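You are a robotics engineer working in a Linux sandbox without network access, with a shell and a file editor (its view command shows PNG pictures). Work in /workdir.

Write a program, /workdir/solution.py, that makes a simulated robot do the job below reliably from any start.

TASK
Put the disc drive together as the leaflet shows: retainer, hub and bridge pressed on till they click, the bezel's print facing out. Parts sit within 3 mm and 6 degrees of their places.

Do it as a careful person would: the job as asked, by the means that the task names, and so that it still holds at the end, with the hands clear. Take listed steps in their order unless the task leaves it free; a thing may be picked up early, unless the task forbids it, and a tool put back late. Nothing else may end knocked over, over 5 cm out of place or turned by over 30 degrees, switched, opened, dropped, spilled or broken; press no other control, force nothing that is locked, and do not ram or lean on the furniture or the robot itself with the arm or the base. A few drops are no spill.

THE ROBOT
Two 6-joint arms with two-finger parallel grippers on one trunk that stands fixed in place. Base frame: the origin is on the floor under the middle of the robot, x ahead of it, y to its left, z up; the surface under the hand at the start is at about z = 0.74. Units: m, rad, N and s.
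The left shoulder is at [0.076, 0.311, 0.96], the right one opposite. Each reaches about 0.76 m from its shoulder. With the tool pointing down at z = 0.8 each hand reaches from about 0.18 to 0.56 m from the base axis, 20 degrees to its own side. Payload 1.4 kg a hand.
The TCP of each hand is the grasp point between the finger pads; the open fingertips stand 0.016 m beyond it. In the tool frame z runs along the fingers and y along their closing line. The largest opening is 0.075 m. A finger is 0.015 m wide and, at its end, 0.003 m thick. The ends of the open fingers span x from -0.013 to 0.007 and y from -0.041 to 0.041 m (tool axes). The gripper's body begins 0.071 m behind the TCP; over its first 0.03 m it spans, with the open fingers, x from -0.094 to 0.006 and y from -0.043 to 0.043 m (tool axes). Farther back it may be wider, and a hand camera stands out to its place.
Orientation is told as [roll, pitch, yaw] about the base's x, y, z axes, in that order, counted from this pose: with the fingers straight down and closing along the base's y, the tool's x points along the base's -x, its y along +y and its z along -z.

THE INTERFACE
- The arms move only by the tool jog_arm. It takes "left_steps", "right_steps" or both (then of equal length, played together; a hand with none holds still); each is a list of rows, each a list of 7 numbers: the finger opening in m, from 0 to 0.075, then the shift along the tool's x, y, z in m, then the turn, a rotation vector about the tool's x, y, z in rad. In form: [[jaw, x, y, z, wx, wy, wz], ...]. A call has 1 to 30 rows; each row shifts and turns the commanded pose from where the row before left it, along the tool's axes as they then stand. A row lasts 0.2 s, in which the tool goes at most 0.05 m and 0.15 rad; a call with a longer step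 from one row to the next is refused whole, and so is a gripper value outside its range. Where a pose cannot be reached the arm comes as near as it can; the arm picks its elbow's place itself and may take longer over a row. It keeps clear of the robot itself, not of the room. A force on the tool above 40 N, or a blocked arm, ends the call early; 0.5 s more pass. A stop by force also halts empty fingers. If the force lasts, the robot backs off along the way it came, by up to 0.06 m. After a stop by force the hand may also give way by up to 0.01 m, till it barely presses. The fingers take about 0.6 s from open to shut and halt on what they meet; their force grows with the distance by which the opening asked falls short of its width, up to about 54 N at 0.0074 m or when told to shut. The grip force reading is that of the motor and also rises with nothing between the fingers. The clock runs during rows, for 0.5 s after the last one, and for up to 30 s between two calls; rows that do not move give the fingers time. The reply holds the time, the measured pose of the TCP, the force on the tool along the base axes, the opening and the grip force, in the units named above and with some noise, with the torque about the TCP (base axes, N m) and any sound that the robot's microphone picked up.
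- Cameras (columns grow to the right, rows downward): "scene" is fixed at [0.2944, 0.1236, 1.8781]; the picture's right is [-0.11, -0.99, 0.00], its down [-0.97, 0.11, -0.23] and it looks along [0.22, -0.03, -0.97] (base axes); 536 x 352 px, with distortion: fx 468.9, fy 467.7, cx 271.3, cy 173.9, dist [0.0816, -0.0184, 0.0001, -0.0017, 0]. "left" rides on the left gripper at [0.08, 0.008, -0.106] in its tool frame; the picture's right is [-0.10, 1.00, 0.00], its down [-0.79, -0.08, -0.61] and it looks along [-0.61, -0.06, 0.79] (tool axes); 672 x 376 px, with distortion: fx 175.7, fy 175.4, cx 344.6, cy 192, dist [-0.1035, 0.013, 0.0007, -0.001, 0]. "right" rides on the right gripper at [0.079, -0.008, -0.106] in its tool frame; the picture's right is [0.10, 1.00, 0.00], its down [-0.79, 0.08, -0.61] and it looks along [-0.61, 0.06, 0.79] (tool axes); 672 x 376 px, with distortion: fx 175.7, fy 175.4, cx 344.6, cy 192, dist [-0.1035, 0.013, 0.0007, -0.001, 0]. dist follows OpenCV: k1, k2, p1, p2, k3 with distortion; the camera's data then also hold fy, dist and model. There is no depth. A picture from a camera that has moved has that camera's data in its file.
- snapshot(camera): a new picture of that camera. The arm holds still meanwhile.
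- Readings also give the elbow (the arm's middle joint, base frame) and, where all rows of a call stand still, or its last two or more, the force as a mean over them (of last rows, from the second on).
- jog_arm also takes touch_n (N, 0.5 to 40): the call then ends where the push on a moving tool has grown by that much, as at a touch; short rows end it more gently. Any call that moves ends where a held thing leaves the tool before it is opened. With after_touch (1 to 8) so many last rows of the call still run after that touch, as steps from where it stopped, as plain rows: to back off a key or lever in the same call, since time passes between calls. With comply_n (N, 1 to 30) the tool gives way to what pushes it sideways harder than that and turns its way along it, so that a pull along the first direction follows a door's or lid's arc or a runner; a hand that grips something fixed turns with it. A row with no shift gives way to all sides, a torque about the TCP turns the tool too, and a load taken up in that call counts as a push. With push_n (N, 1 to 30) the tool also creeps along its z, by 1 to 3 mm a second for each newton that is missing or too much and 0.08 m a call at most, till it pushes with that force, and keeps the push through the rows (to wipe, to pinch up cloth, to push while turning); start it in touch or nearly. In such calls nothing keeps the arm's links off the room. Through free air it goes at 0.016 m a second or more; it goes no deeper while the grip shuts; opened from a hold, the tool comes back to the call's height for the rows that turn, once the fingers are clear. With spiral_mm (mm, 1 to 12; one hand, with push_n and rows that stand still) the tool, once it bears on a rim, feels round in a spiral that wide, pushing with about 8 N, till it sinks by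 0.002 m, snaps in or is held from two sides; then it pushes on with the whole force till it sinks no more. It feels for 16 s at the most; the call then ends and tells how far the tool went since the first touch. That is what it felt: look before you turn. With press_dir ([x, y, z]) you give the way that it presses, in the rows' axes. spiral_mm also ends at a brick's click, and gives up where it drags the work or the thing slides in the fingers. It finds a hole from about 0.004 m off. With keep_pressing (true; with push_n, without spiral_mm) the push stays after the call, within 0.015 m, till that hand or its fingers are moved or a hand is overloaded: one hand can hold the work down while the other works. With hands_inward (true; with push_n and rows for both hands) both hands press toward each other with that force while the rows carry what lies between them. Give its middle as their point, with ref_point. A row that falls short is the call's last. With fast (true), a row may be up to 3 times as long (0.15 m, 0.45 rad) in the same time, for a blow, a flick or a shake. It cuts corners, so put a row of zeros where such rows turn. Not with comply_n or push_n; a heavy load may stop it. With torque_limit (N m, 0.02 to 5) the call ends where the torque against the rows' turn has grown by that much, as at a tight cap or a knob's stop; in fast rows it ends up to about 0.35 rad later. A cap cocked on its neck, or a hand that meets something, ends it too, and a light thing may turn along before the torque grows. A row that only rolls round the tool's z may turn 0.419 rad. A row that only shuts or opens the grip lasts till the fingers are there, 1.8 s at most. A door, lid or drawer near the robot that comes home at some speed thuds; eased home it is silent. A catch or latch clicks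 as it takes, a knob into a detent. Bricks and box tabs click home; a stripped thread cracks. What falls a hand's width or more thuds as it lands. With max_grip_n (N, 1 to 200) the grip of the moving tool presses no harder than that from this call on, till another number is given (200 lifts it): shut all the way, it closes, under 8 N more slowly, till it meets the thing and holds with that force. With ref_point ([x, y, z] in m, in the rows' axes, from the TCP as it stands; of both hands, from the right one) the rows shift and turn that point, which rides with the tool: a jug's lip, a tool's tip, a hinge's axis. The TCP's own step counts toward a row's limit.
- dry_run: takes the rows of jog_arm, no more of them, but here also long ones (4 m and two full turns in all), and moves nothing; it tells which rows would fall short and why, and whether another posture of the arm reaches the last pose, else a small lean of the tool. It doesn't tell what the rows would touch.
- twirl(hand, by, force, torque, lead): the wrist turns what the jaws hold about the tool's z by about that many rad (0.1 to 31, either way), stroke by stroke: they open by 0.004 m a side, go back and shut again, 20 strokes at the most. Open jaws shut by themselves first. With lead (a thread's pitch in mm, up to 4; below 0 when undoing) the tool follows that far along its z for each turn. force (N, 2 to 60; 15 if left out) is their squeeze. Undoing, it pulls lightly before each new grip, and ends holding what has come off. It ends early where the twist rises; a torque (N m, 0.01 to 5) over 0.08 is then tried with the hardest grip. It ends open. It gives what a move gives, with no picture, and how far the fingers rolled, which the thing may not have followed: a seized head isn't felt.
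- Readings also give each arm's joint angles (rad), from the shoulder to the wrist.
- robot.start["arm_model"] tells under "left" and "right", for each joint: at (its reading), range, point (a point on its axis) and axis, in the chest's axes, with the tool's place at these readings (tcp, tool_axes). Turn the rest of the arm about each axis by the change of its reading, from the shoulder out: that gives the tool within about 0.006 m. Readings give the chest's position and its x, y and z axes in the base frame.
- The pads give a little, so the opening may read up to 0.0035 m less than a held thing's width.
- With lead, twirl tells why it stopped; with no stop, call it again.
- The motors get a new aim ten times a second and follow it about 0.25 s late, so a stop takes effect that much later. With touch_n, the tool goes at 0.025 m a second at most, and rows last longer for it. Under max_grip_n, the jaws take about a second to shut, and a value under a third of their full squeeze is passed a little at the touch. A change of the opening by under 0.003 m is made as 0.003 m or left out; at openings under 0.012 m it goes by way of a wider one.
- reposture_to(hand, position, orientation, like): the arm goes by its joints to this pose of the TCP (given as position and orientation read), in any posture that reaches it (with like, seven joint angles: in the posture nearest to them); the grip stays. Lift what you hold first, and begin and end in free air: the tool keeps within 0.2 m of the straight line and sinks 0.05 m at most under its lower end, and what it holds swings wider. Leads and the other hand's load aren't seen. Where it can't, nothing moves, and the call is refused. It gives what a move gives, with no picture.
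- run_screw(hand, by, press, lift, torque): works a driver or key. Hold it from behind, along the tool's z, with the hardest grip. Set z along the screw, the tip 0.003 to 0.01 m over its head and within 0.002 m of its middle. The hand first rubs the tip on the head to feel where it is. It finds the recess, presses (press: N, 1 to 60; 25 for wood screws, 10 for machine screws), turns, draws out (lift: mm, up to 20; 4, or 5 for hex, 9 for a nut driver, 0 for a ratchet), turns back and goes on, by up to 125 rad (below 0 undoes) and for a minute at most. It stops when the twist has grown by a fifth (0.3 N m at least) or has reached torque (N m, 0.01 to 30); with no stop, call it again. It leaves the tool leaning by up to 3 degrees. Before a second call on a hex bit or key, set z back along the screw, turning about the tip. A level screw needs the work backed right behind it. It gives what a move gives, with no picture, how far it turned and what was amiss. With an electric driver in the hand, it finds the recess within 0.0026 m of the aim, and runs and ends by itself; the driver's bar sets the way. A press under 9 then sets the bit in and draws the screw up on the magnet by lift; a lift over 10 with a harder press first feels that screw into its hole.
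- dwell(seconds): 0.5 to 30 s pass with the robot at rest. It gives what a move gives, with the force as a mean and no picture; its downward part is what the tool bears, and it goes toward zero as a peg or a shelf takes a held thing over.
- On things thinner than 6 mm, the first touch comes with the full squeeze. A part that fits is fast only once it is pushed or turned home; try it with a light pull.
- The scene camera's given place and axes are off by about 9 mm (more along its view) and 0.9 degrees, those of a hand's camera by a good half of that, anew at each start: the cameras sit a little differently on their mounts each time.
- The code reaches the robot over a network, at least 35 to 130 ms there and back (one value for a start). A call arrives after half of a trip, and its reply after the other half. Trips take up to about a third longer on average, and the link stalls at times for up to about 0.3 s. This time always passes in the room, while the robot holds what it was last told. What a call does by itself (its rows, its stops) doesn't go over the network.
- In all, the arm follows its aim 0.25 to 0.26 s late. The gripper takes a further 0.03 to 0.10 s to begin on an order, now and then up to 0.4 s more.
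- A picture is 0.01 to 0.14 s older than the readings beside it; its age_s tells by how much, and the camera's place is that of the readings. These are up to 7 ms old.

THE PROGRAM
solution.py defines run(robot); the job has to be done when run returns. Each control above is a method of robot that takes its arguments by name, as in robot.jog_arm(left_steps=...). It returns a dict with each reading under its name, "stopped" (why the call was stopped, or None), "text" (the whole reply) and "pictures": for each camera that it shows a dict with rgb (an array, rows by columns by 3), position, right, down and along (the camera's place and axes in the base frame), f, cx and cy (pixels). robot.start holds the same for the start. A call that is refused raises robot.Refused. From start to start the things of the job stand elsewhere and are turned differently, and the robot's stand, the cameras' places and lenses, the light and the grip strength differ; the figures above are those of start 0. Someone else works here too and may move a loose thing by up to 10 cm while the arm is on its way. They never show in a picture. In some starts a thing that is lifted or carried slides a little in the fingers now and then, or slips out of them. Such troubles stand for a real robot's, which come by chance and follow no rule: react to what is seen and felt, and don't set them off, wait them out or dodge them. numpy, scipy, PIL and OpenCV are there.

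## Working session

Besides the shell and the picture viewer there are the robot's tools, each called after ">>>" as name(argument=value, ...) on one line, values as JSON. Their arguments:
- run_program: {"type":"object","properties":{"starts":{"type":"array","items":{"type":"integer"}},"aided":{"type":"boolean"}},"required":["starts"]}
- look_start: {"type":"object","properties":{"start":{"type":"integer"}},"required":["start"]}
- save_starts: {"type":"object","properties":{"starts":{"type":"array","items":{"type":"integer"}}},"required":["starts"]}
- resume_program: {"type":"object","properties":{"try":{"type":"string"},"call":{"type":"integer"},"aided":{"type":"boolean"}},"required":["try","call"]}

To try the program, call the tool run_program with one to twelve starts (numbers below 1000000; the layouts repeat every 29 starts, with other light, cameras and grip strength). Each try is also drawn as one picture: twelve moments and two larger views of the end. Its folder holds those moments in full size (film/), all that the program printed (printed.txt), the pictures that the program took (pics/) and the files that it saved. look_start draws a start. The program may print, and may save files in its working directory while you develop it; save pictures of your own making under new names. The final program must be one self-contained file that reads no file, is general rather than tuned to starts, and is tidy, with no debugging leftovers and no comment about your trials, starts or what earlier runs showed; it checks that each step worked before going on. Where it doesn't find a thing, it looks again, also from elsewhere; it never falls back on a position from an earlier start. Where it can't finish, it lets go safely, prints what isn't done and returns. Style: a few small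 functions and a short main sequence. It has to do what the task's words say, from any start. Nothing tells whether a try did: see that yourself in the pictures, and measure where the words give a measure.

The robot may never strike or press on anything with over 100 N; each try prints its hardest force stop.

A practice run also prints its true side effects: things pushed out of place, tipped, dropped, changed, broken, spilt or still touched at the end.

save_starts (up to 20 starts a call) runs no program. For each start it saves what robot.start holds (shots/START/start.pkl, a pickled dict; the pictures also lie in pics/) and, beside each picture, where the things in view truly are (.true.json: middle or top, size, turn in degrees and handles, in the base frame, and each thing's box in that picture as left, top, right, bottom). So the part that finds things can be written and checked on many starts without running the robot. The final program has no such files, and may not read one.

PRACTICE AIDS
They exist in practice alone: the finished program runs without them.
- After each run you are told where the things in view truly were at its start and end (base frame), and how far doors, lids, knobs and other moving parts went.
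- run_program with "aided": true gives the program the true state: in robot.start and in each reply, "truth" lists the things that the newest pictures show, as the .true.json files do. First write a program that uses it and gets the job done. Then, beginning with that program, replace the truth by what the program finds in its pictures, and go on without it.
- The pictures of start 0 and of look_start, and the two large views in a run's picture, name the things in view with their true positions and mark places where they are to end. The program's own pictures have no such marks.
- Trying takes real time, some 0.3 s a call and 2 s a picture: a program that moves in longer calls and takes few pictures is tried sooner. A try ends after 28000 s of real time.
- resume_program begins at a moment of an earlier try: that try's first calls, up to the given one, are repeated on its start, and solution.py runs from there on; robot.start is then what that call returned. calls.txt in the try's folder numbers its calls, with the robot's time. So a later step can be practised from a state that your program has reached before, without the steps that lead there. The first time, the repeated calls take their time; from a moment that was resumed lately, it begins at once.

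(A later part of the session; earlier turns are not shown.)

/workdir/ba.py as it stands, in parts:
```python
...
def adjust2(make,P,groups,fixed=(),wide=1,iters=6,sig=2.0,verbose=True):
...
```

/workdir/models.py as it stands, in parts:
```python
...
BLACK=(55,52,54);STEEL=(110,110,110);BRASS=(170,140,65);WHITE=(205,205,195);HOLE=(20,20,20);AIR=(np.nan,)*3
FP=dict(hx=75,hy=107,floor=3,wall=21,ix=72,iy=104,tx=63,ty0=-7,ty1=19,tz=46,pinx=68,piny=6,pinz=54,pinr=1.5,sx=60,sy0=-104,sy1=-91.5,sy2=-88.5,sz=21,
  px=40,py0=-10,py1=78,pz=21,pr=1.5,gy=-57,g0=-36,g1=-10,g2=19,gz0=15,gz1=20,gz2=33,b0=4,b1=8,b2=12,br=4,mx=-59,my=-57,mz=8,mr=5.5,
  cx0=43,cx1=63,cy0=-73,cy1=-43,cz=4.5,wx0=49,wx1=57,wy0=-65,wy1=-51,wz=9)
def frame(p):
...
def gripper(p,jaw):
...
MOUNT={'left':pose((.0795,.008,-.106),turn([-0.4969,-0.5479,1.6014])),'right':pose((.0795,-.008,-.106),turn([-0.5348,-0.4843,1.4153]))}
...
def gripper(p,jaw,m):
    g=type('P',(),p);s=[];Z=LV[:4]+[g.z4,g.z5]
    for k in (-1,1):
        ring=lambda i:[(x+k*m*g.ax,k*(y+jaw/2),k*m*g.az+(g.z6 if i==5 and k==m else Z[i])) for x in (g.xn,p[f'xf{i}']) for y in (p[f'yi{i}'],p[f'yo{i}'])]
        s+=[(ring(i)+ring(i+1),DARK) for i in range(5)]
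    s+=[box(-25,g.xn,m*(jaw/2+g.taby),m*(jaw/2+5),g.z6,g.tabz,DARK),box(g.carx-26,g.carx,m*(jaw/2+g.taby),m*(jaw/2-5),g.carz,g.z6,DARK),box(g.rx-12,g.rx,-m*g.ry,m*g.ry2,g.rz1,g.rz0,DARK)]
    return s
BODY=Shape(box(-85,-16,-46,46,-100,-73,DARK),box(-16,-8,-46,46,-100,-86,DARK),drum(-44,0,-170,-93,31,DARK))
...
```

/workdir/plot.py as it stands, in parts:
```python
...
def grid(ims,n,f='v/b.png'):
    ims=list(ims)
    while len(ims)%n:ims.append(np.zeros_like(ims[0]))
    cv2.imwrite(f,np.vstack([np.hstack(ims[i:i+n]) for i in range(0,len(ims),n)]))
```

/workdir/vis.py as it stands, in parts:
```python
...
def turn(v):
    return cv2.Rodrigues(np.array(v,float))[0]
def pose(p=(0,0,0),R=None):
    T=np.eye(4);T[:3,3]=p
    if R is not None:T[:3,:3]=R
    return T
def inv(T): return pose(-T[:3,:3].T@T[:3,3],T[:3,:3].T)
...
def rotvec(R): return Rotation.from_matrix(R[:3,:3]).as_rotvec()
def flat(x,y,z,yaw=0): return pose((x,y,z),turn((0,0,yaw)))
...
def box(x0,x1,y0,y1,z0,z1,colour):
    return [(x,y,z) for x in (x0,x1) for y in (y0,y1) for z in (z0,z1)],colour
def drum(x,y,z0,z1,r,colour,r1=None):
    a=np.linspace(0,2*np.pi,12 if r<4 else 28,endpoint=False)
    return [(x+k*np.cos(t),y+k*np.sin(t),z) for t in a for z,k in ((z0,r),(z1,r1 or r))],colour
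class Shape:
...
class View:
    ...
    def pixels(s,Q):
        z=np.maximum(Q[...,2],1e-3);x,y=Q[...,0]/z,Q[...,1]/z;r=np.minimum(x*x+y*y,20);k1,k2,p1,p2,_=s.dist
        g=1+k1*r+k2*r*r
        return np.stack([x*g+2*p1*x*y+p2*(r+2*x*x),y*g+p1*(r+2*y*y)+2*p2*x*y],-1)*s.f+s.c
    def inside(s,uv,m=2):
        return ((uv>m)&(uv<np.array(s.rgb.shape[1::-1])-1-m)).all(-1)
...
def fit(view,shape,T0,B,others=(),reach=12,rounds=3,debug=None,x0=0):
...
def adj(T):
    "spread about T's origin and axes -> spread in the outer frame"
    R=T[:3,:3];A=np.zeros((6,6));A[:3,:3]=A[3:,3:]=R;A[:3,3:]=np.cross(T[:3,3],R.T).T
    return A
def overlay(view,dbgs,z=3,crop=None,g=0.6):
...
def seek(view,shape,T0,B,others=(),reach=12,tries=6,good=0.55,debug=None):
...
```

View /workdir/v/b.png

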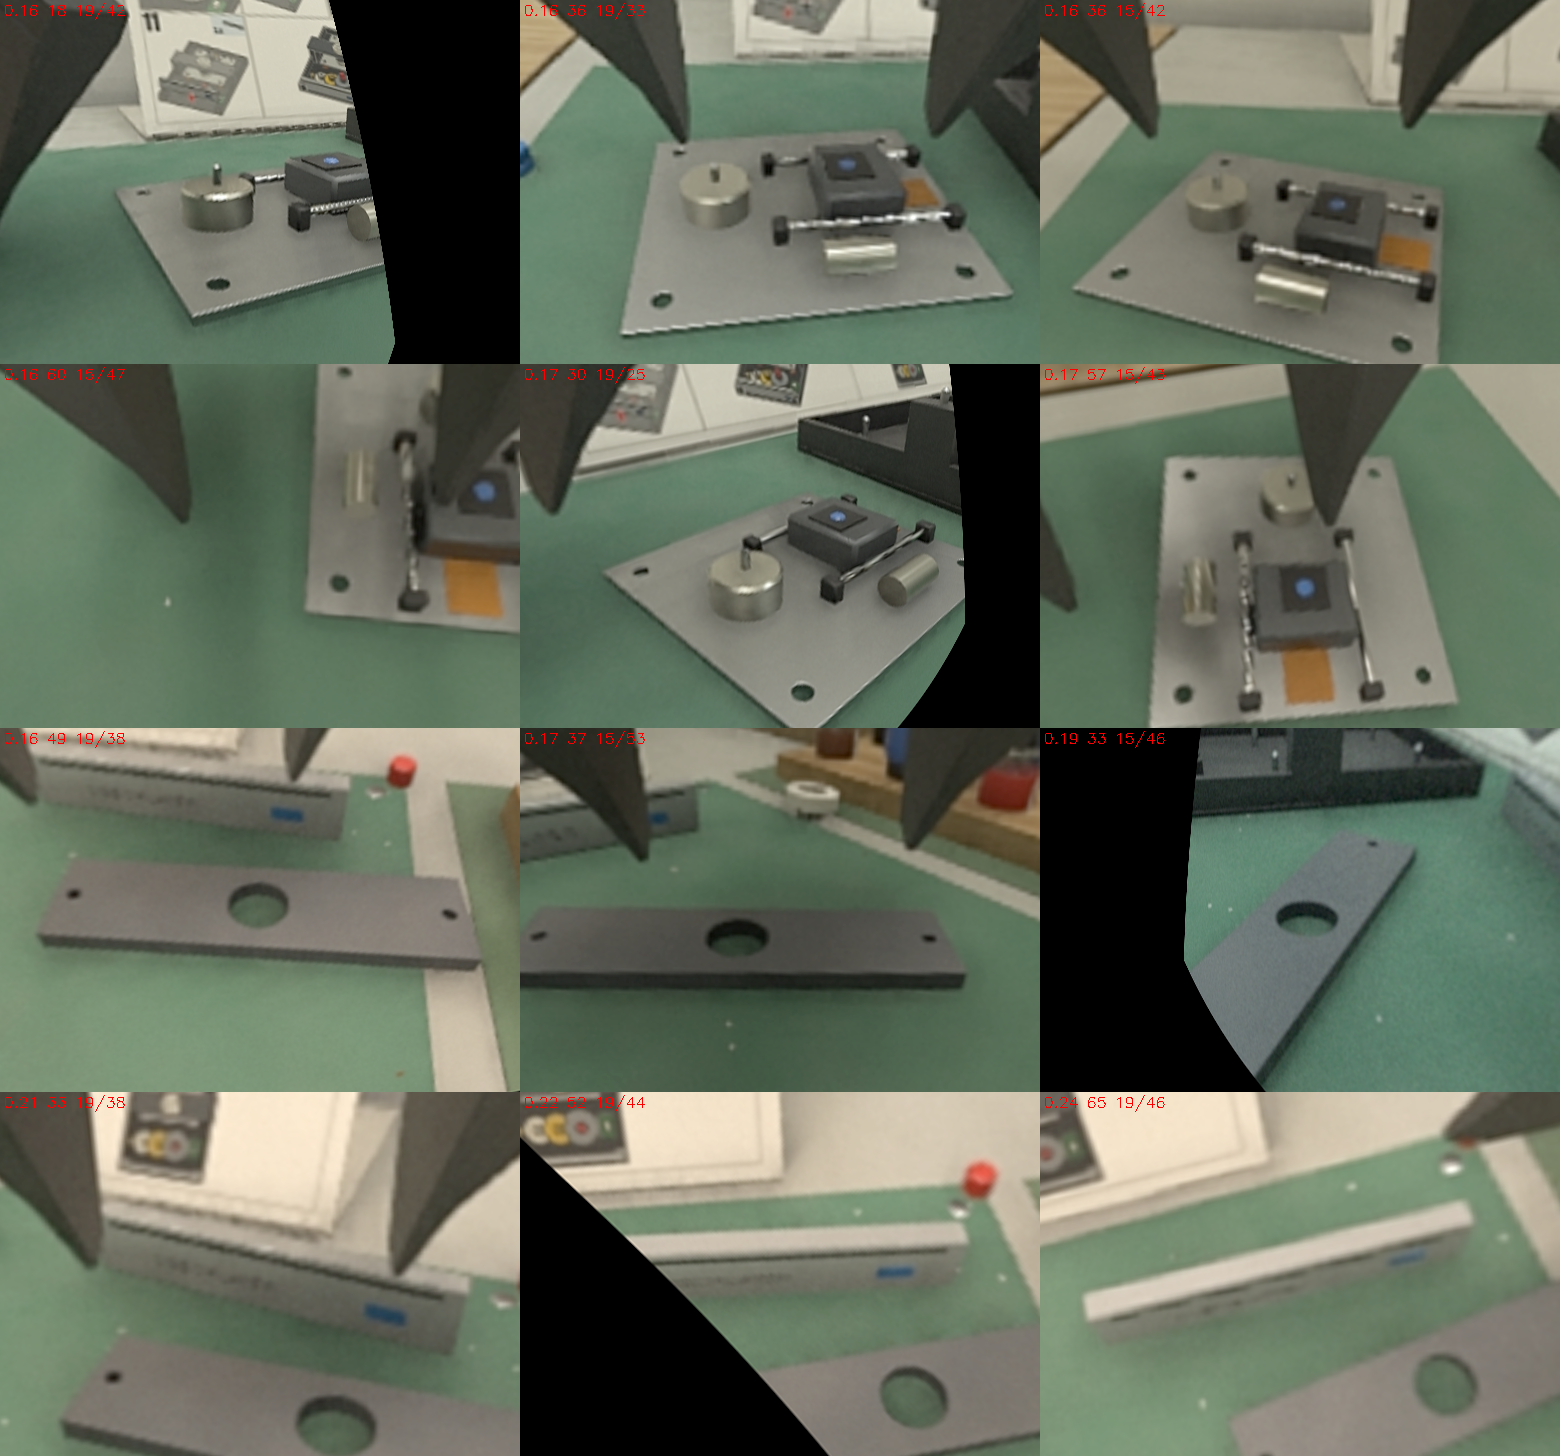

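```bash
cd /workdir; cat >> models.py <<'E'
TIN=(125,122,118);SLATE=(70,70,76);SILVER=(135,135,135);ORANGE=(190,100,35);BLUE=(40,100,170);RED=(170,45,40);YELLOW=(195,160,45);GREY=(125,128,130)
def decal(x,y,z,r,c): return drum(x,y,z-0.5,z+0.05,r,c)
DP=dict(hx=50,hy=55,t=2,px=40,py=45,pr=2.7,sy=-29,sr=12,sz=14,bx=15,by0=3,by1=33,bz=16,lx=7.5,ly=18,ox=8,oy=53,fx=19,fy0=-6,fy1=50,fs=2.7,fz=9,mx=34,my0=8,my1=30,mr=5,mz=7)
def deck(p):
    g=type('P',(),p)
    s=[box(-g.hx,g.hx,-g.hy,g.hy,0,g.t,TIN),drum(0,g.sy,g.t,g.sz,g.sr,(130,125,100)),drum(0,g.sy,g.sz,22,1.5,STEEL),box(-g.bx,g.bx,g.by0,g.by1,g.t,g.bz,SLATE),
       box(-g.lx,g.lx,g.ly-g.lx,g.ly+g.lx,g.bz,g.bz+1,BLACK),decal(0,g.ly,g.bz+1,3,BLUE),box(-g.ox,g.ox,g.by1,g.oy,g.t,g.t+.3,(170,105,45))]
    s+=[([(g.mx+x,z,g.mz+y) for x,y,z in drum(0,0,g.my0,g.my1,g.mr,0)[0]],(130,125,100))]
    for k in (-1,1):
        s+=[decal(k*g.px,j*g.py,g.t,g.pr,AIR) for j in (-1,1)]+[box(k*g.fx-g.fs,k*g.fx+g.fs,y-g.fs,y+g.fs,g.t,g.fz,(35,35,35)) for y in (g.fy0,g.fy1)]
    return s
BP=dict(hx=75,hy=19,t=8,r=11,cy=0,px=68,py=0,pr=2.2)
def bridge(p):
    g=type('P',(),p)
    return [box(-g.hx,g.hx,-g.hy,g.hy,0,g.t,(80,78,80)),decal(0,g.cy,g.t,g.r,AIR)]+[decal(k*g.px,g.py,g.t,g.pr,HOLE) for k in (-1,1)]
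ZP=dict(hx=70,hy=5,t=28,bx0=44,bx1=58,bz0=6,bz1=12,lx=64,lz0=22,lz1=24)
def bezel(p):
    g=type('P',(),p)
    return [box(-g.hx,g.hx,-g.hy,g.hy,0,g.t,(160,160,160)),box(g.bx0,g.bx1,-g.hy-.1,-g.hy+1,g.bz0,g.bz1,(60,140,240)),box(-g.lx,g.lx,-g.hy-.1,-g.hy+1,g.lz0,g.lz1,(70,70,70))]
def gear(p,c):
    g=type('P',(),p);return [drum(0,0,0,g.t,g.r,c),drum(0,0,g.t,g.h,g.pr,c),decal(0,0,g.h,g.hr,HOLE)]
def damper(p,c):
    g=type('P',(),p);return [drum(0,0,0,g.h,g.r,c)]+[decal(0,0,g.h,g.hr,HOLE)]*(c!=RED)
def hub(p):
    g=type('P',(),p);return [drum(0,0,0,g.t,g.r,BLACK),drum(0,0,g.t,g.h,g.r0,BRASS,g.r1)]
def clamp(p):
    g=type('P',(),p);return [drum(0,0,0,g.t,g.r0,(120,120,115)),drum(0,0,g.t,g.h,g.r,WHITE),decal(0,0,g.h,g.r1,AIR)]
PARTS={'laser deck':(deck,DP,['hy']),'clamp bridge':(bridge,BP,['hx']),'front bezel':(bezel,ZP,['hx']),
 'white gear':(lambda p:gear(p,WHITE),dict(t=4,r=16,h=14,pr=7,hr=2.2),[]),'yellow gear':(lambda p:gear(p,YELLOW),dict(t=4,r=18,h=14,pr=7,hr=2.2),[]),'grey gear':(lambda p:gear(p,GREY),dict(t=4,r=21,h=14,pr=7,hr=2.2),[]),
 'orange damper':(lambda p:damper(p,ORANGE),dict(h=11,r=7,hr=2.2),[]),'blue damper':(lambda p:damper(p,BLUE),dict(h=11,r=7,hr=2.2),[]),'red gear retainer':(lambda p:damper(p,RED),dict(h=11,r=7,hr=2),['hr']),
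 'black spindle hub':(hub,dict(t=9,r=14,h=13,r0=7.5,r1=5),[]),'white disc clamp':(clamp,dict(t=8,r0=9,h=17,r=16,r1=9),[])}
E
cat > t6.py <<'E'
from ba import *;from plot import *;import pickle,time
np.set_printoptions(precision=1,suppress=True,linewidth=150)
FP.update(hx=74.5,hy=106.6,floor=3.8,wall=21,ix=71,iy=103.3,tx=62,ty0=-7.8,ty1=19.4,tz=45.8,sx=58,sy0=-102.6,sy1=-91.1,sy2=-87.1,sz=21,gy=-56,b0=5,b1=9.8,b2=14.5,br=5,mx=-58.4,my=-56,mz=10.2,mr=4.5,cx0=43,cx1=62.7,cy0=-70.8,cy1=-41,cz=5,wx0=49.6,wx1=56.8,wy0=-62.5,wy1=-49.2,wz=9.7,py1=80,pz=22,gz0=20,gz1=25,gz2=36)
F=Shape(*frame(FP));GPf,MT=pickle.load(open('gp.pkl','rb'));views=[]
for s in (15,19):
    st,log=pickle.load(open(f'runs/007_start{s}/log.pkl','rb'));t=st['truth'][0];W=flat(*t['centre'][:2],0.741,np.radians(t['yaw']))
    for side in MOUNT:
        G=Shape(*gripper(GPf,75,1 if side=='left' else -1));oth=[(G,MT[s,side]),(BODY,MT[s,side])];corr=np.zeros(6)
        for ps in range(2):
            res=[]
            for i,l in enumerate(log):
                if l[1]!=side or i<10:continue
                v=View(l[3]['pictures'][side]);v.pose=v.told@inv(MOUNT[side])@inv(MT[s,side])
                C0=pose(v.pose[:3,3]+corr[:3],turn(corr[3:])@v.pose[:3,:3]);T0=inv(C0)@W
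                T,q,H=seek(v,F,T0,adj(inv(T0))@np.diag([.006]*3+[[.04,.015][ps]]*3),oth,reach=20,tries=3)
                C=W@inv(T);res.append(np.r_[C[:3,3]-v.pose[:3,3],rotvec(C@inv(v.pose)),q])
                if ps and q>.5:v.true=C;views.append((s,side,v,oth,st['truth'],l[2],l[4]))
            res=np.array(res);corr=np.median(res[res[:,6]>0.5,:6],0)
        print(s,side,corr*1e3,res[res[:,6]>0.5,:6].std(0)*1e3,(res[:,6]*100).astype(int))
pickle.dump(views,open('views.pkl','wb'))
ims=[]
for n,(make,P,fixed) in PARTS.items():
    obs=[];S=Shape(*make(P))
    for s,side,v,oth,truth,_,_ in views:
        W=flat(*truth[0]['centre'][:2],0.741,np.radians(truth[0]['yaw']))
        for t in truth:
            if t['name']!=n or t['tilt']>2:continue
            T0=inv(v.true)@flat(*t['centre'][:2],t['foot_top_z'][0],np.radians(t['yaw']))
            if np.linalg.norm(T0[:3,3])>(0.27 if len(P)>7 else 0.21) or not v.inside(v.pixels(T0[:3,3]),20):continue
            B=np.diag([.002,.002,.001,.01,.01,.02]);o2=oth+[(F,inv(v.true)@W)]
            d={};T,q,H=fit(v,S,T0,B,o2,reach=6,debug=d)
            if q>0.35:obs.append(dict(T0=T0,B=B,x=d['x'],obs=[dict(view=v,others=o2)]))
    print(n,len(obs),end=': ')
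    if not obs:continue
    import io,contextlib
    with contextlib.redirect_stdout(io.StringIO()):P=adjust2(make,P,obs,fixed,wide=2,iters=3,verbose=False)
    P=adjust2(make,P,obs,fixed,iters=5,verbose=False);print('   q',np.percentile([g['obs'][0]['q'] for g in obs],[0,25,50,100]).round(2).tolist())
    g=min(obs,key=lambda g:np.linalg.norm(g['T0'][:3,3])-g['obs'][0]['q']*.2);ims.append(overlay(g['obs'][0]['view'],[g['obs'][0]['d']],2.5 if len(P)>7 else 5,(400,330)))
grid(ims,4)
E
python3 t6.py
```

```text
15 left [ -8.9   1.3  -4.  -85.5 -78.7  -1.8] [ 4.2  3.5  6.4 17.6 22.8 12.4] [56 54 57 59 62 61 18 15 58 58 64 10 64 61 55 56 55 55 63 21 60 64 59 60 58 55 70 67 58 62 79 74 33 58 66 64 58 58]
15 right [ -2.7   1.5  -0.9 -10.3 -21.    7.7] [1.1 1.1 0.5 1.7 3.  4.7] [49 67 64 62 66 61 67]
19 left [ -1.6  -0.9  -2.    1.6 -10.3  28.8] [2.4 3.8 1.3 7.5 6.8 3.6] [53 59 64 69 62 66 58 63 65 60 61 74 69 68 62 61 65 66 62 64 67 44 66 73 65]
19 right [-3.4 -2.9 -1.7 -1.9 -7.8 13.2] [1.5 2.  1.5 6.5 4.7 2.8] [53 60 65 60 64 65 64  0 70  0 64 89]
laser deck 14: hx=49.93 t=2.64 px=39.98 py=45.06 pr=2.83 sy=-28.90 sr=11.88 sz=13.88 bx=16.20 by0=6.59 by1=33.46 bz=16.40 lx=7.95 ly=17.32 ox=8.04 oy=51.25 fx=19.47 fy0=-8.87 fy1=50.16 fs=2.56 fz=10.23 mx=34.88 my0=6.43 my1=27.47? mr=5.19 mz=9.52
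   q [0.45, 0.55, 0.57, 0.7]
clamp bridge 12: hy=18.88 t=7.07 r=11.06 cy=-0.05 px=68.10 py=-0.03 pr=2.36
   q [0.59, 0.65, 0.66, 0.8]
front bezel 4: hy=5.25 t=25.60 bx0=39.08? bx1=52.94? bz0=7.76? bz1=13.85? lx=63.05? lz0=21.07 lz1=25.41
   q [0.55, 0.56, 0.57, 0.63]
white gear 12: t=0.61 r=17.21 h=10.96 pr=7.42 hr=2.25
   q [0.36, 0.49, 0.56, 0.75]
yellow gear 7: t=3.80 r=18.53 h=13.73 pr=7.10 hr=2.06
   q [0.36, 0.46, 0.57, 0.64]
grey gear 6: t=3.88 r=22.11 h=13.56 pr=7.34 hr=2.16
   q [0.52, 0.55, 0.56, 0.58]
orange damper 13: h=9.31 r=7.30 hr=2.20
   q [0.53, 0.54, 0.67, 0.74]
blue damper 13: h=9.44 r=7.20 hr=2.16
   q [0.28, 0.49, 0.52, 0.59]
red gear retainer 0: black spindle hub 4: t=7.85 r=13.89 h=11.90 r0=6.17 r1=4.99
   q [0.6, 0.65, 0.68, 0.72]
white disc clamp 4: t=6.67? r0=8.94? h=15.65? r=15.57 r1=8.93
   q [0.59, 0.61, 0.63, 0.79]
```

View /workdir/v/b.png

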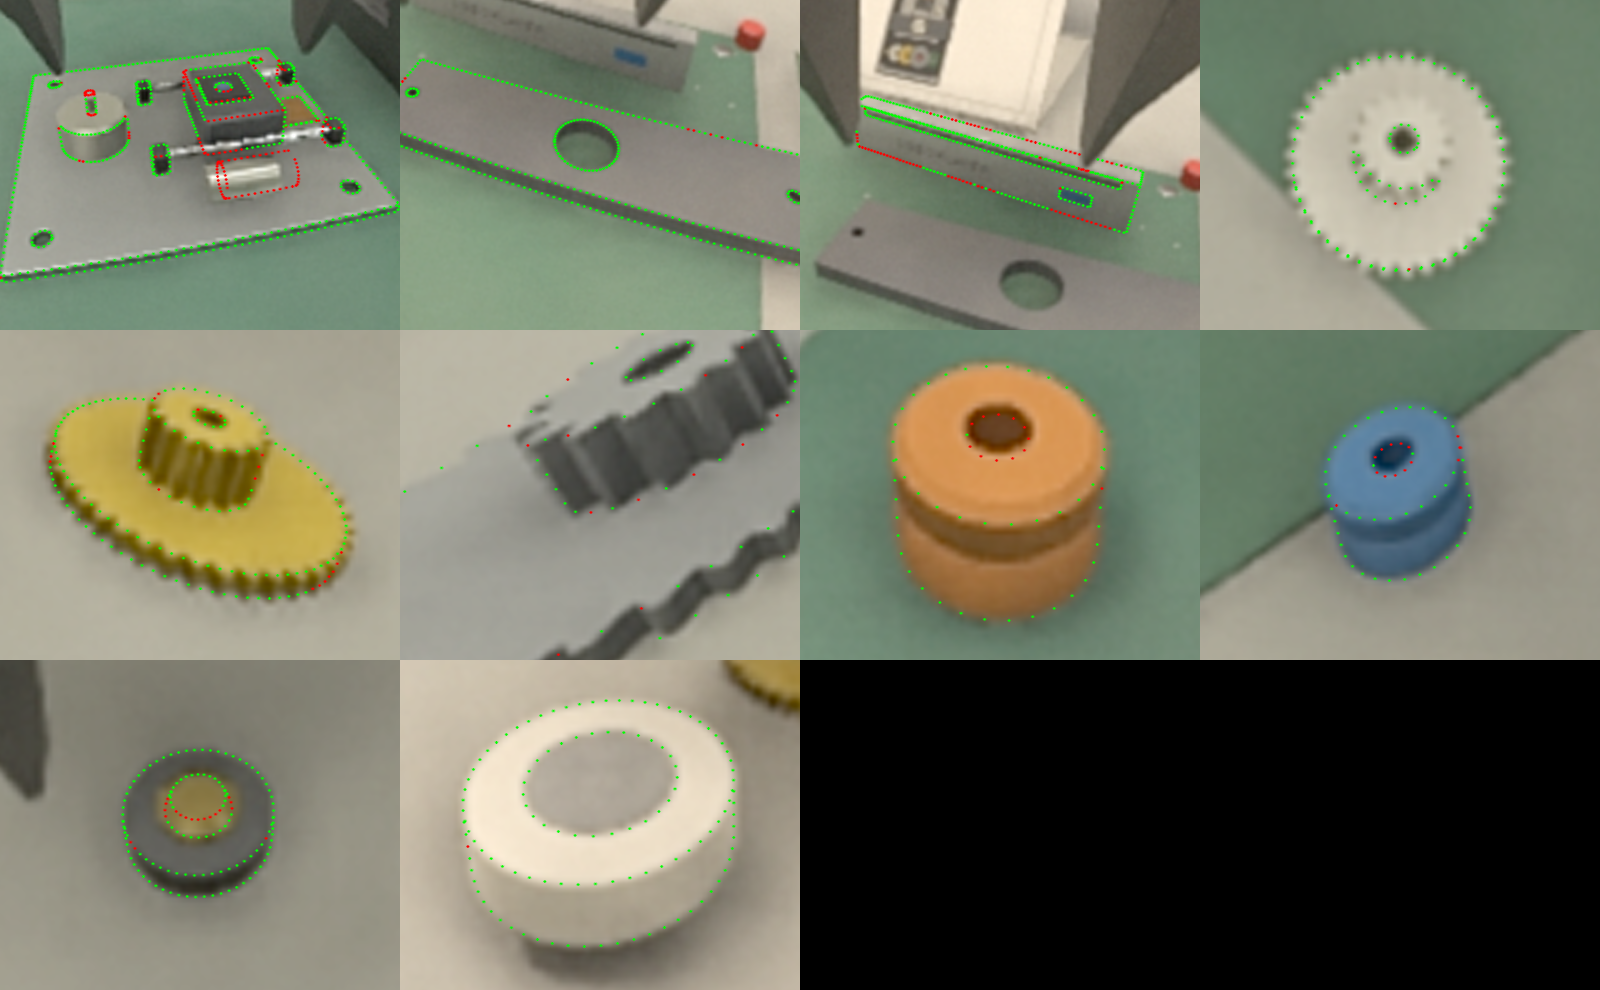

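```bash
cd /workdir && ls -la && wc -l *.py
```

```text
total 364248
drwxr-xr-x  7 agent agent      4096 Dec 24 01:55 .
drwxr-xr-x 22 root  root       4096 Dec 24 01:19 ..
-rw-r--r--  1 agent agent      3858 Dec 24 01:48 ba.py
-rw-r--r--  1 agent agent      2795 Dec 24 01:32 base0.py
-rw-r--r--  1 agent agent      2241 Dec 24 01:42 cam.py
-rw-r--r--  1 agent agent  90081328 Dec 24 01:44 fobs.pkl
-rw-r--r--  1 agent agent     13916 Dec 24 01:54 gp.pkl
-rw-r--r--  1 agent agent      1459 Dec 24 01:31 kin.py
-rw-r--r--  1 agent agent      2122 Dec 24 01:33 leaf.py
-rw-r--r--  1 agent agent      6794 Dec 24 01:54 models.py
drwxr-xr-x  2 agent agent      4096 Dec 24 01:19 pics
-rw-r--r--  1 agent agent      1333 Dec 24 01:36 plot.py
-rw-r--r--  1 agent agent   4550736 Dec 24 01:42 pnp0.pkl
-rw-r--r--  1 agent agent      1399 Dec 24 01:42 pnp0.py
drwxr-xr-x  9 agent agent      4096 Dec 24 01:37 runs
drwxr-xr-x 42 agent agent      4096 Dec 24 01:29 shots
-rw-r--r--  1 agent agent      5070 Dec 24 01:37 solution.py
drwxr-xr-x  3 agent agent      4096 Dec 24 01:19 start0
-rw-r--r--  1 agent agent       855 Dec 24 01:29 stats.py
-rw-r--r--  1 agent agent      1357 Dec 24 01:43 t1.py
-rw-r--r--  1 agent agent      1520 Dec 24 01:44 t2.py
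-rw-r--r--  1 agent agent      1464 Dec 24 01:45 t3.py
-rw-r--r--  1 agent agent      1738 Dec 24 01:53 t4.py
-rw-r--r--  1 agent agent       762 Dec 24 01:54 t5.py
-rw-r--r--  1 agent agent      2811 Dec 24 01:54 t6.py
drwxr-xr-x  2 agent agent      4096 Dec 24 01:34 v
-rw-r--r--  1 agent agent 278209922 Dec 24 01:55 views.pkl
-rw-r--r--  1 agent agent      8370 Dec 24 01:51 vis.py
   60 ba.py
   57 base0.py
   40 cam.py
   34 kin.py
   41 leaf.py
   84 models.py
   22 plot.py
   22 pnp0.py
   90 solution.py
   16 stats.py
   19 t1.py
   23 t2.py
   22 t3.py
   25 t4.py
   14 t5.py
   39 t6.py
  139 vis.py
  747 total
```

```bash
cd /workdir && cat kin.py base0.py && cat solution.py
```

```text
import numpy as np
from scipy.spatial.transform import Rotation as Rot
R0=np.diag([-1.,1,-1])
def rot(rpy): return Rot.from_euler('xyz',rpy).as_matrix()@R0
def rv(v):
    a=np.linalg.norm(v)
    if a<1e-12: return np.eye(3)
    x,y,z=np.asarray(v)/a;K=np.array([[0,-z,y],[z,0,-x],[-y,x,0]])
    return np.eye(3)+np.sin(a)*K+(1-np.cos(a))*K@K
J=[0,1,3,4,5,6]
class Kin:
    def __init__(s,start,side):
        m=start['arm_model'][side];c=np.array(start['chest position'])
        s.at=np.array(m['at'])[J];s.lim=np.array(m['range'])[J];s.pt=np.array(m['point'])[J]+c;s.ax=np.array(m['axis'])[J]
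        s.ax/=np.linalg.norm(s.ax,axis=1)[:,None]
        s.tcp=np.array(m['tcp'])+c;s.R=np.array(m['tool_axes']).T
    def fk(s,q,full=False):
        R=np.eye(3);t=np.zeros(3);A=[];P=[]
        for a,p,d in zip(s.ax,s.pt,q-s.at):
            A.append(R@a);P.append(R@p+t)
            r=rv(a*d);t=t+R@(p-r@p);R=R@r
        p=R@s.tcp+t
        if full: return p,R@s.R,np.array(A),np.array(P)
        return p,R@s.R
    def ik(s,p,R,q):
        q=np.array(q,float)
        for i in range(60):
            pp,RR,A,P=s.fk(q,True)
            e=np.r_[p-pp,0.2*Rot.from_matrix(R@RR.T).as_rotvec()]
            if np.linalg.norm(e)<1e-5:break
            Jm=np.vstack([np.cross(A,pp-P).T,0.2*A.T])
            d=np.linalg.solve(Jm.T@Jm+1e-5*np.eye(6),Jm.T@e)
            q=np.clip(q+d*min(1,0.4/np.abs(d).max()),s.lim[:,0],s.lim[:,1])
        return q,np.linalg.norm(e)
import numpy as np
from scipy.spatial.transform import Rotation as Rot
R0=np.diag([-1.,1,-1])
def rot(rpy): return Rot.from_euler('xyz',rpy).as_matrix()@R0
def rv(v):
    a=np.linalg.norm(v)
    if a<1e-12: return np.eye(3)
    x,y,z=np.asarray(v)/a;K=np.array([[0,-z,y],[z,0,-x],[-y,x,0]])
    return np.eye(3)+np.sin(a)*K+(1-np.cos(a))*K@K
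J=[0,1,3,4,5,6]
class Kin:
    def __init__(s,start,side):
        m=start['arm_model'][side];c=np.array(start['chest position'])
        s.at=np.array(m['at'])[J];s.lim=np.array(m['range'])[J];s.pt=np.array(m['point'])[J]+c;s.ax=np.array(m['axis'])[J]
        s.ax/=np.linalg.norm(s.ax,axis=1)[:,None]
        s.tcp=np.array(m['tcp'])+c;s.R=np.array(m['tool_axes']).T
    def fk(s,q,full=False):
        R=np.eye(3);t=np.zeros(3);A=[];P=[]
        for a,p,d in zip(s.ax,s.pt,q-s.at):
            A.append(R@a);P.append(R@p+t)
            r=rv(a*d);t=t+R@(p-r@p);R=R@r
        p=R@s.tcp+t
        if full: return p,R@s.R,np.array(A),np.array(P)
        return p,R@s.R
    def ik(s,p,R,q):
        q=np.array(q,float)
        for i in range(60):
            pp,RR,A,P=s.fk(q,True)
            e=np.r_[p-pp,0.2*Rot.from_matrix(R@RR.T).as_rotvec()]
            if np.linalg.norm(e)<1e-5:break
            Jm=np.vstack([np.cross(A,pp-P).T,0.2*A.T])
            d=np.linalg.solve(Jm.T@Jm+1e-5*np.eye(6),Jm.T@e)
            q=np.clip(q+d*min(1,0.4/np.abs(d).max()),s.lim[:,0],s.lim[:,1])
        return q,np.linalg.norm(e)
import pickle,time
np.set_printoptions(precision=4,suppress=True,linewidth=150)
class Arm:
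    def __init__(s,robot,side):
        s.r=robot;s.side=side;s.last=robot.start;s.k=Kin(robot.start,side)
        s.p=np.array(robot.start[side+'_position']);s.R=rot(robot.start[side+'_orientation']);s.jaw=0.075
    def rd(s,n): return np.array(s.last[s.side+'_'+n])
    def rows(s,p,R,v=0.04,w=0.12):
        dp=np.array(p)-s.p; rv=Rot.from_matrix(s.R.T@R).as_rotvec()
        n=int(max(1,np.ceil(np.linalg.norm(dp)/v),np.ceil(np.linalg.norm(rv)/w)))
        out=[];Rc=s.R
        for i in range(n):
            out.append([s.jaw,*(Rc.T@dp/n),*(rv/n)]);Rc=Rc@Rot.from_rotvec(rv/n).as_matrix()
        return [[float(x) for x in r] for r in out]
    def go(s,p,R,still=0,v=0.04,quiet=False,**k):
        q,e=s.k.ik(np.array(p),R,s.rd('joint angles')[J])
        if e>1e-3: print('unreachable',p);return None
        rows=s.rows(p,R,v)+[[s.jaw,0,0,0,0,0,0]]*still
        s.last=s.r.jog_arm(**{s.side+'_steps':rows},**k)
        s.p=np.array(p);s.R=R
        if not quiet: print('go',s.p,'err',1000*(s.rd('position')-s.p),'dq',1000*(s.rd('joint angles')[J]-q).round(3),s.last['stopped'],s.last['clock'],s.rd('wrist_force'),s.rd('grip_width'))
        if s.last['stopped']: s.p=s.rd('position');s.R=rot(s.rd('orientation'))
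        return s.last
import numpy as np
from scipy.spatial.transform import Rotation as Rot
R0=np.diag([-1.,1,-1])
def rot(rpy): return Rot.from_euler('xyz',rpy).as_matrix()@R0
def rv(v):
    a=np.linalg.norm(v)
    if a<1e-12: return np.eye(3)
    x,y,z=np.asarray(v)/a;K=np.array([[0,-z,y],[z,0,-x],[-y,x,0]])
    return np.eye(3)+np.sin(a)*K+(1-np.cos(a))*K@K
J=[0,1,3,4,5,6]
class Kin:
    def __init__(s,start,side):
        m=start['arm_model'][side];c=np.array(start['chest position'])
        s.at=np.array(m['at'])[J];s.lim=np.array(m['range'])[J];s.pt=np.array(m['point'])[J]+c;s.ax=np.array(m['axis'])[J]
        s.ax/=np.linalg.norm(s.ax,axis=1)[:,None]
        s.tcp=np.array(m['tcp'])+c;s.R=np.array(m['tool_axes']).T
    def fk(s,q,full=False):
        R=np.eye(3);t=np.zeros(3);A=[];P=[]
        for a,p,d in zip(s.ax,s.pt,q-s.at):
            A.append(R@a);P.append(R@p+t)
            r=rv(a*d);t=t+R@(p-r@p);R=R@r
        p=R@s.tcp+t
        if full: return p,R@s.R,np.array(A),np.array(P)
        return p,R@s.R
    def ik(s,p,R,q):
        q=np.array(q,float)
        for i in range(60):
            pp,RR,A,P=s.fk(q,True)
            e=np.r_[p-pp,0.2*Rot.from_matrix(R@RR.T).as_rotvec()]
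            if np.linalg.norm(e)<1e-5:break
            Jm=np.vstack([np.cross(A,pp-P).T,0.2*A.T])
            d=np.linalg.solve(Jm.T@Jm+1e-5*np.eye(6),Jm.T@e)
            q=np.clip(q+d*min(1,0.4/np.abs(d).max()),s.lim[:,0],s.lim[:,1])
        return q,np.linalg.norm(e)
import pickle,time
np.set_printoptions(precision=4,suppress=True,linewidth=150)
class Arm:
    def __init__(s,robot,side):
        s.r=robot;s.side=side;s.last=robot.start;s.k=Kin(robot.start,side)
        s.p=np.array(robot.start[side+'_position']);s.R=rot(robot.start[side+'_orientation']);s.jaw=0.075
    def rd(s,n): return np.array(s.last[s.side+'_'+n])
    def rows(s,p,R,v=0.04,w=0.12):
        dp=np.array(p)-s.p; rv=Rot.from_matrix(s.R.T@R).as_rotvec()
        n=int(max(1,np.ceil(np.linalg.norm(dp)/v),np.ceil(np.linalg.norm(rv)/w)))
        out=[];Rc=s.R
        for i in range(n):
            out.append([s.jaw,*(Rc.T@dp/n),*(rv/n)]);Rc=Rc@Rot.from_rotvec(rv/n).as_matrix()
        return [[float(x) for x in r] for r in out]
    def go(s,p,R,still=0,v=0.04,quiet=False,**k):
        q,e=s.k.ik(np.array(p),R,s.rd('joint angles')[J])
        if e>1e-3: print('unreachable',p);return None
        rows=s.rows(p,R,v)+[[s.jaw,0,0,0,0,0,0]]*still
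        s.last=s.r.jog_arm(**{s.side+'_steps':rows},**k)
        s.p=np.array(p);s.R=R
        if not quiet: print('go',s.p,'err',1000*(s.rd('position')-s.p),'dq',1000*(s.rd('joint angles')[J]-q).round(3),s.last['stopped'],s.last['clock'],s.rd('wrist_force'),s.rd('grip_width'))
        if s.last['stopped']: s.p=s.rd('position');s.R=rot(s.rd('orientation'))
        return s.last
def run(robot):
    L=Arm(robot,'left');R=Arm(robot,'right')
    T={t['name']:t for t in robot.start['truth']}
    log=[]
    def snap(a,tag):
        r=robot.snapshot(camera=a.side);log.append((tag,a.side,a.last,r,(a.p,a.R)));return r
    def go(a,p,Rr,**k):
        if a.k.ik(np.array(p),Rr,a.rd('joint angles')[J])[1]>1e-4 or a.k.ik(np.array(p),Rr,a.rd('joint angles')[J])[0][2]<0.5: return False
        a.go(p,Rr,still=1,quiet=True,**k);return True
    go(R,[0.25,-0.2,0.97],rot([0,0,0]))
    for jaw in [0.06,0.04,0.02,0.012,0.0,0.075]:
        L.jaw=R.jaw=jaw;go(L,L.p,L.R);snap(L,'jaw');go(R,R.p,R.R);snap(R,'jaw')
    f=np.array(T['drive frame']['centre'])
    go(L,[0.45,0.15,0.92],rot([0,0,0]))
    for yaw,pitch,pts in [(0,0,[(-0.1,0,0.9),(-0.1,0,0.82),(-0.05,0,0.82)]),(0,-0.3,[(-0.05,0,0.82),(0.0,0,0.83),(0.04,0,0.83)]),(0,-0.5,[(0.08,0,0.83),(-0.08,0,0.83)]),
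                          (-0.9,-0.2,[(-0.05,0.04,0.85),(0.0,0.04,0.85)]),(-1.6,0,[(0.0,0.04,0.85),(0.0,0.0,0.85),(-0.06,0.0,0.84),(-0.06,-0.06,0.84)]),(-2.3,0,[(-0.06,-0.02,0.85),(0.0,0.02,0.85)]),
                          (-0.8,0.2,[(-0.1,0,0.85)]),(0.7,0,[(-0.05,0,0.85)]),(1.55,0,[(-0.05,0,0.84),(-0.05,0.07,0.84),(0.01,0.04,0.85),(0.03,0.08,0.85)])]:
        for dx,dy,z in pts:
            if go(L,[f[0]+dx,f[1]+dy,z],rot([0,pitch,yaw])): snap(L,'drive frame')
            else: print('skip',yaw,pitch,dx,dy,z)
    go(L,[0.3,0.3,0.92],rot([0,0,0]))
    for n,t in T.items():
        if n=='drive frame' or 'valve' in n or 'cap' in n or 'caddy' in n: continue
        c=np.array(t['centre']);a=L if c[1]>-0.06 else R
        b=np.array([0.06,0.3 if a is L else -0.3]);r=np.linalg.norm(c[:2]-b);az=np.arctan2(*(c[:2]-b)[::-1])
        for yaw,pitch in ([(0,0),(0,-0.5),(1.5,0),(-1.5,0)] if n in('laser deck','clamp bridge','front bezel') else [(0,0),(0,-0.6)]):
            for back in np.arange(0.01,0.15,0.01):
                p=np.array([c[0]-back*np.cos(az),c[1]-back*np.sin(az),0.88])
                if go(a,p,rot([0,pitch,az+yaw])):
                    near=np.all(np.abs(p-f)[:2]<[0.16,0.13])
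                    go(a,p-[0,0,0.05 if near else 0.095],a.R);snap(a,n);go(a,p,a.R);break
        go(a,[0.3,b[1]*0.7,0.92],rot([0,0,0]))
    pickle.dump((robot.start,log),open('log.pkl','wb'))
```

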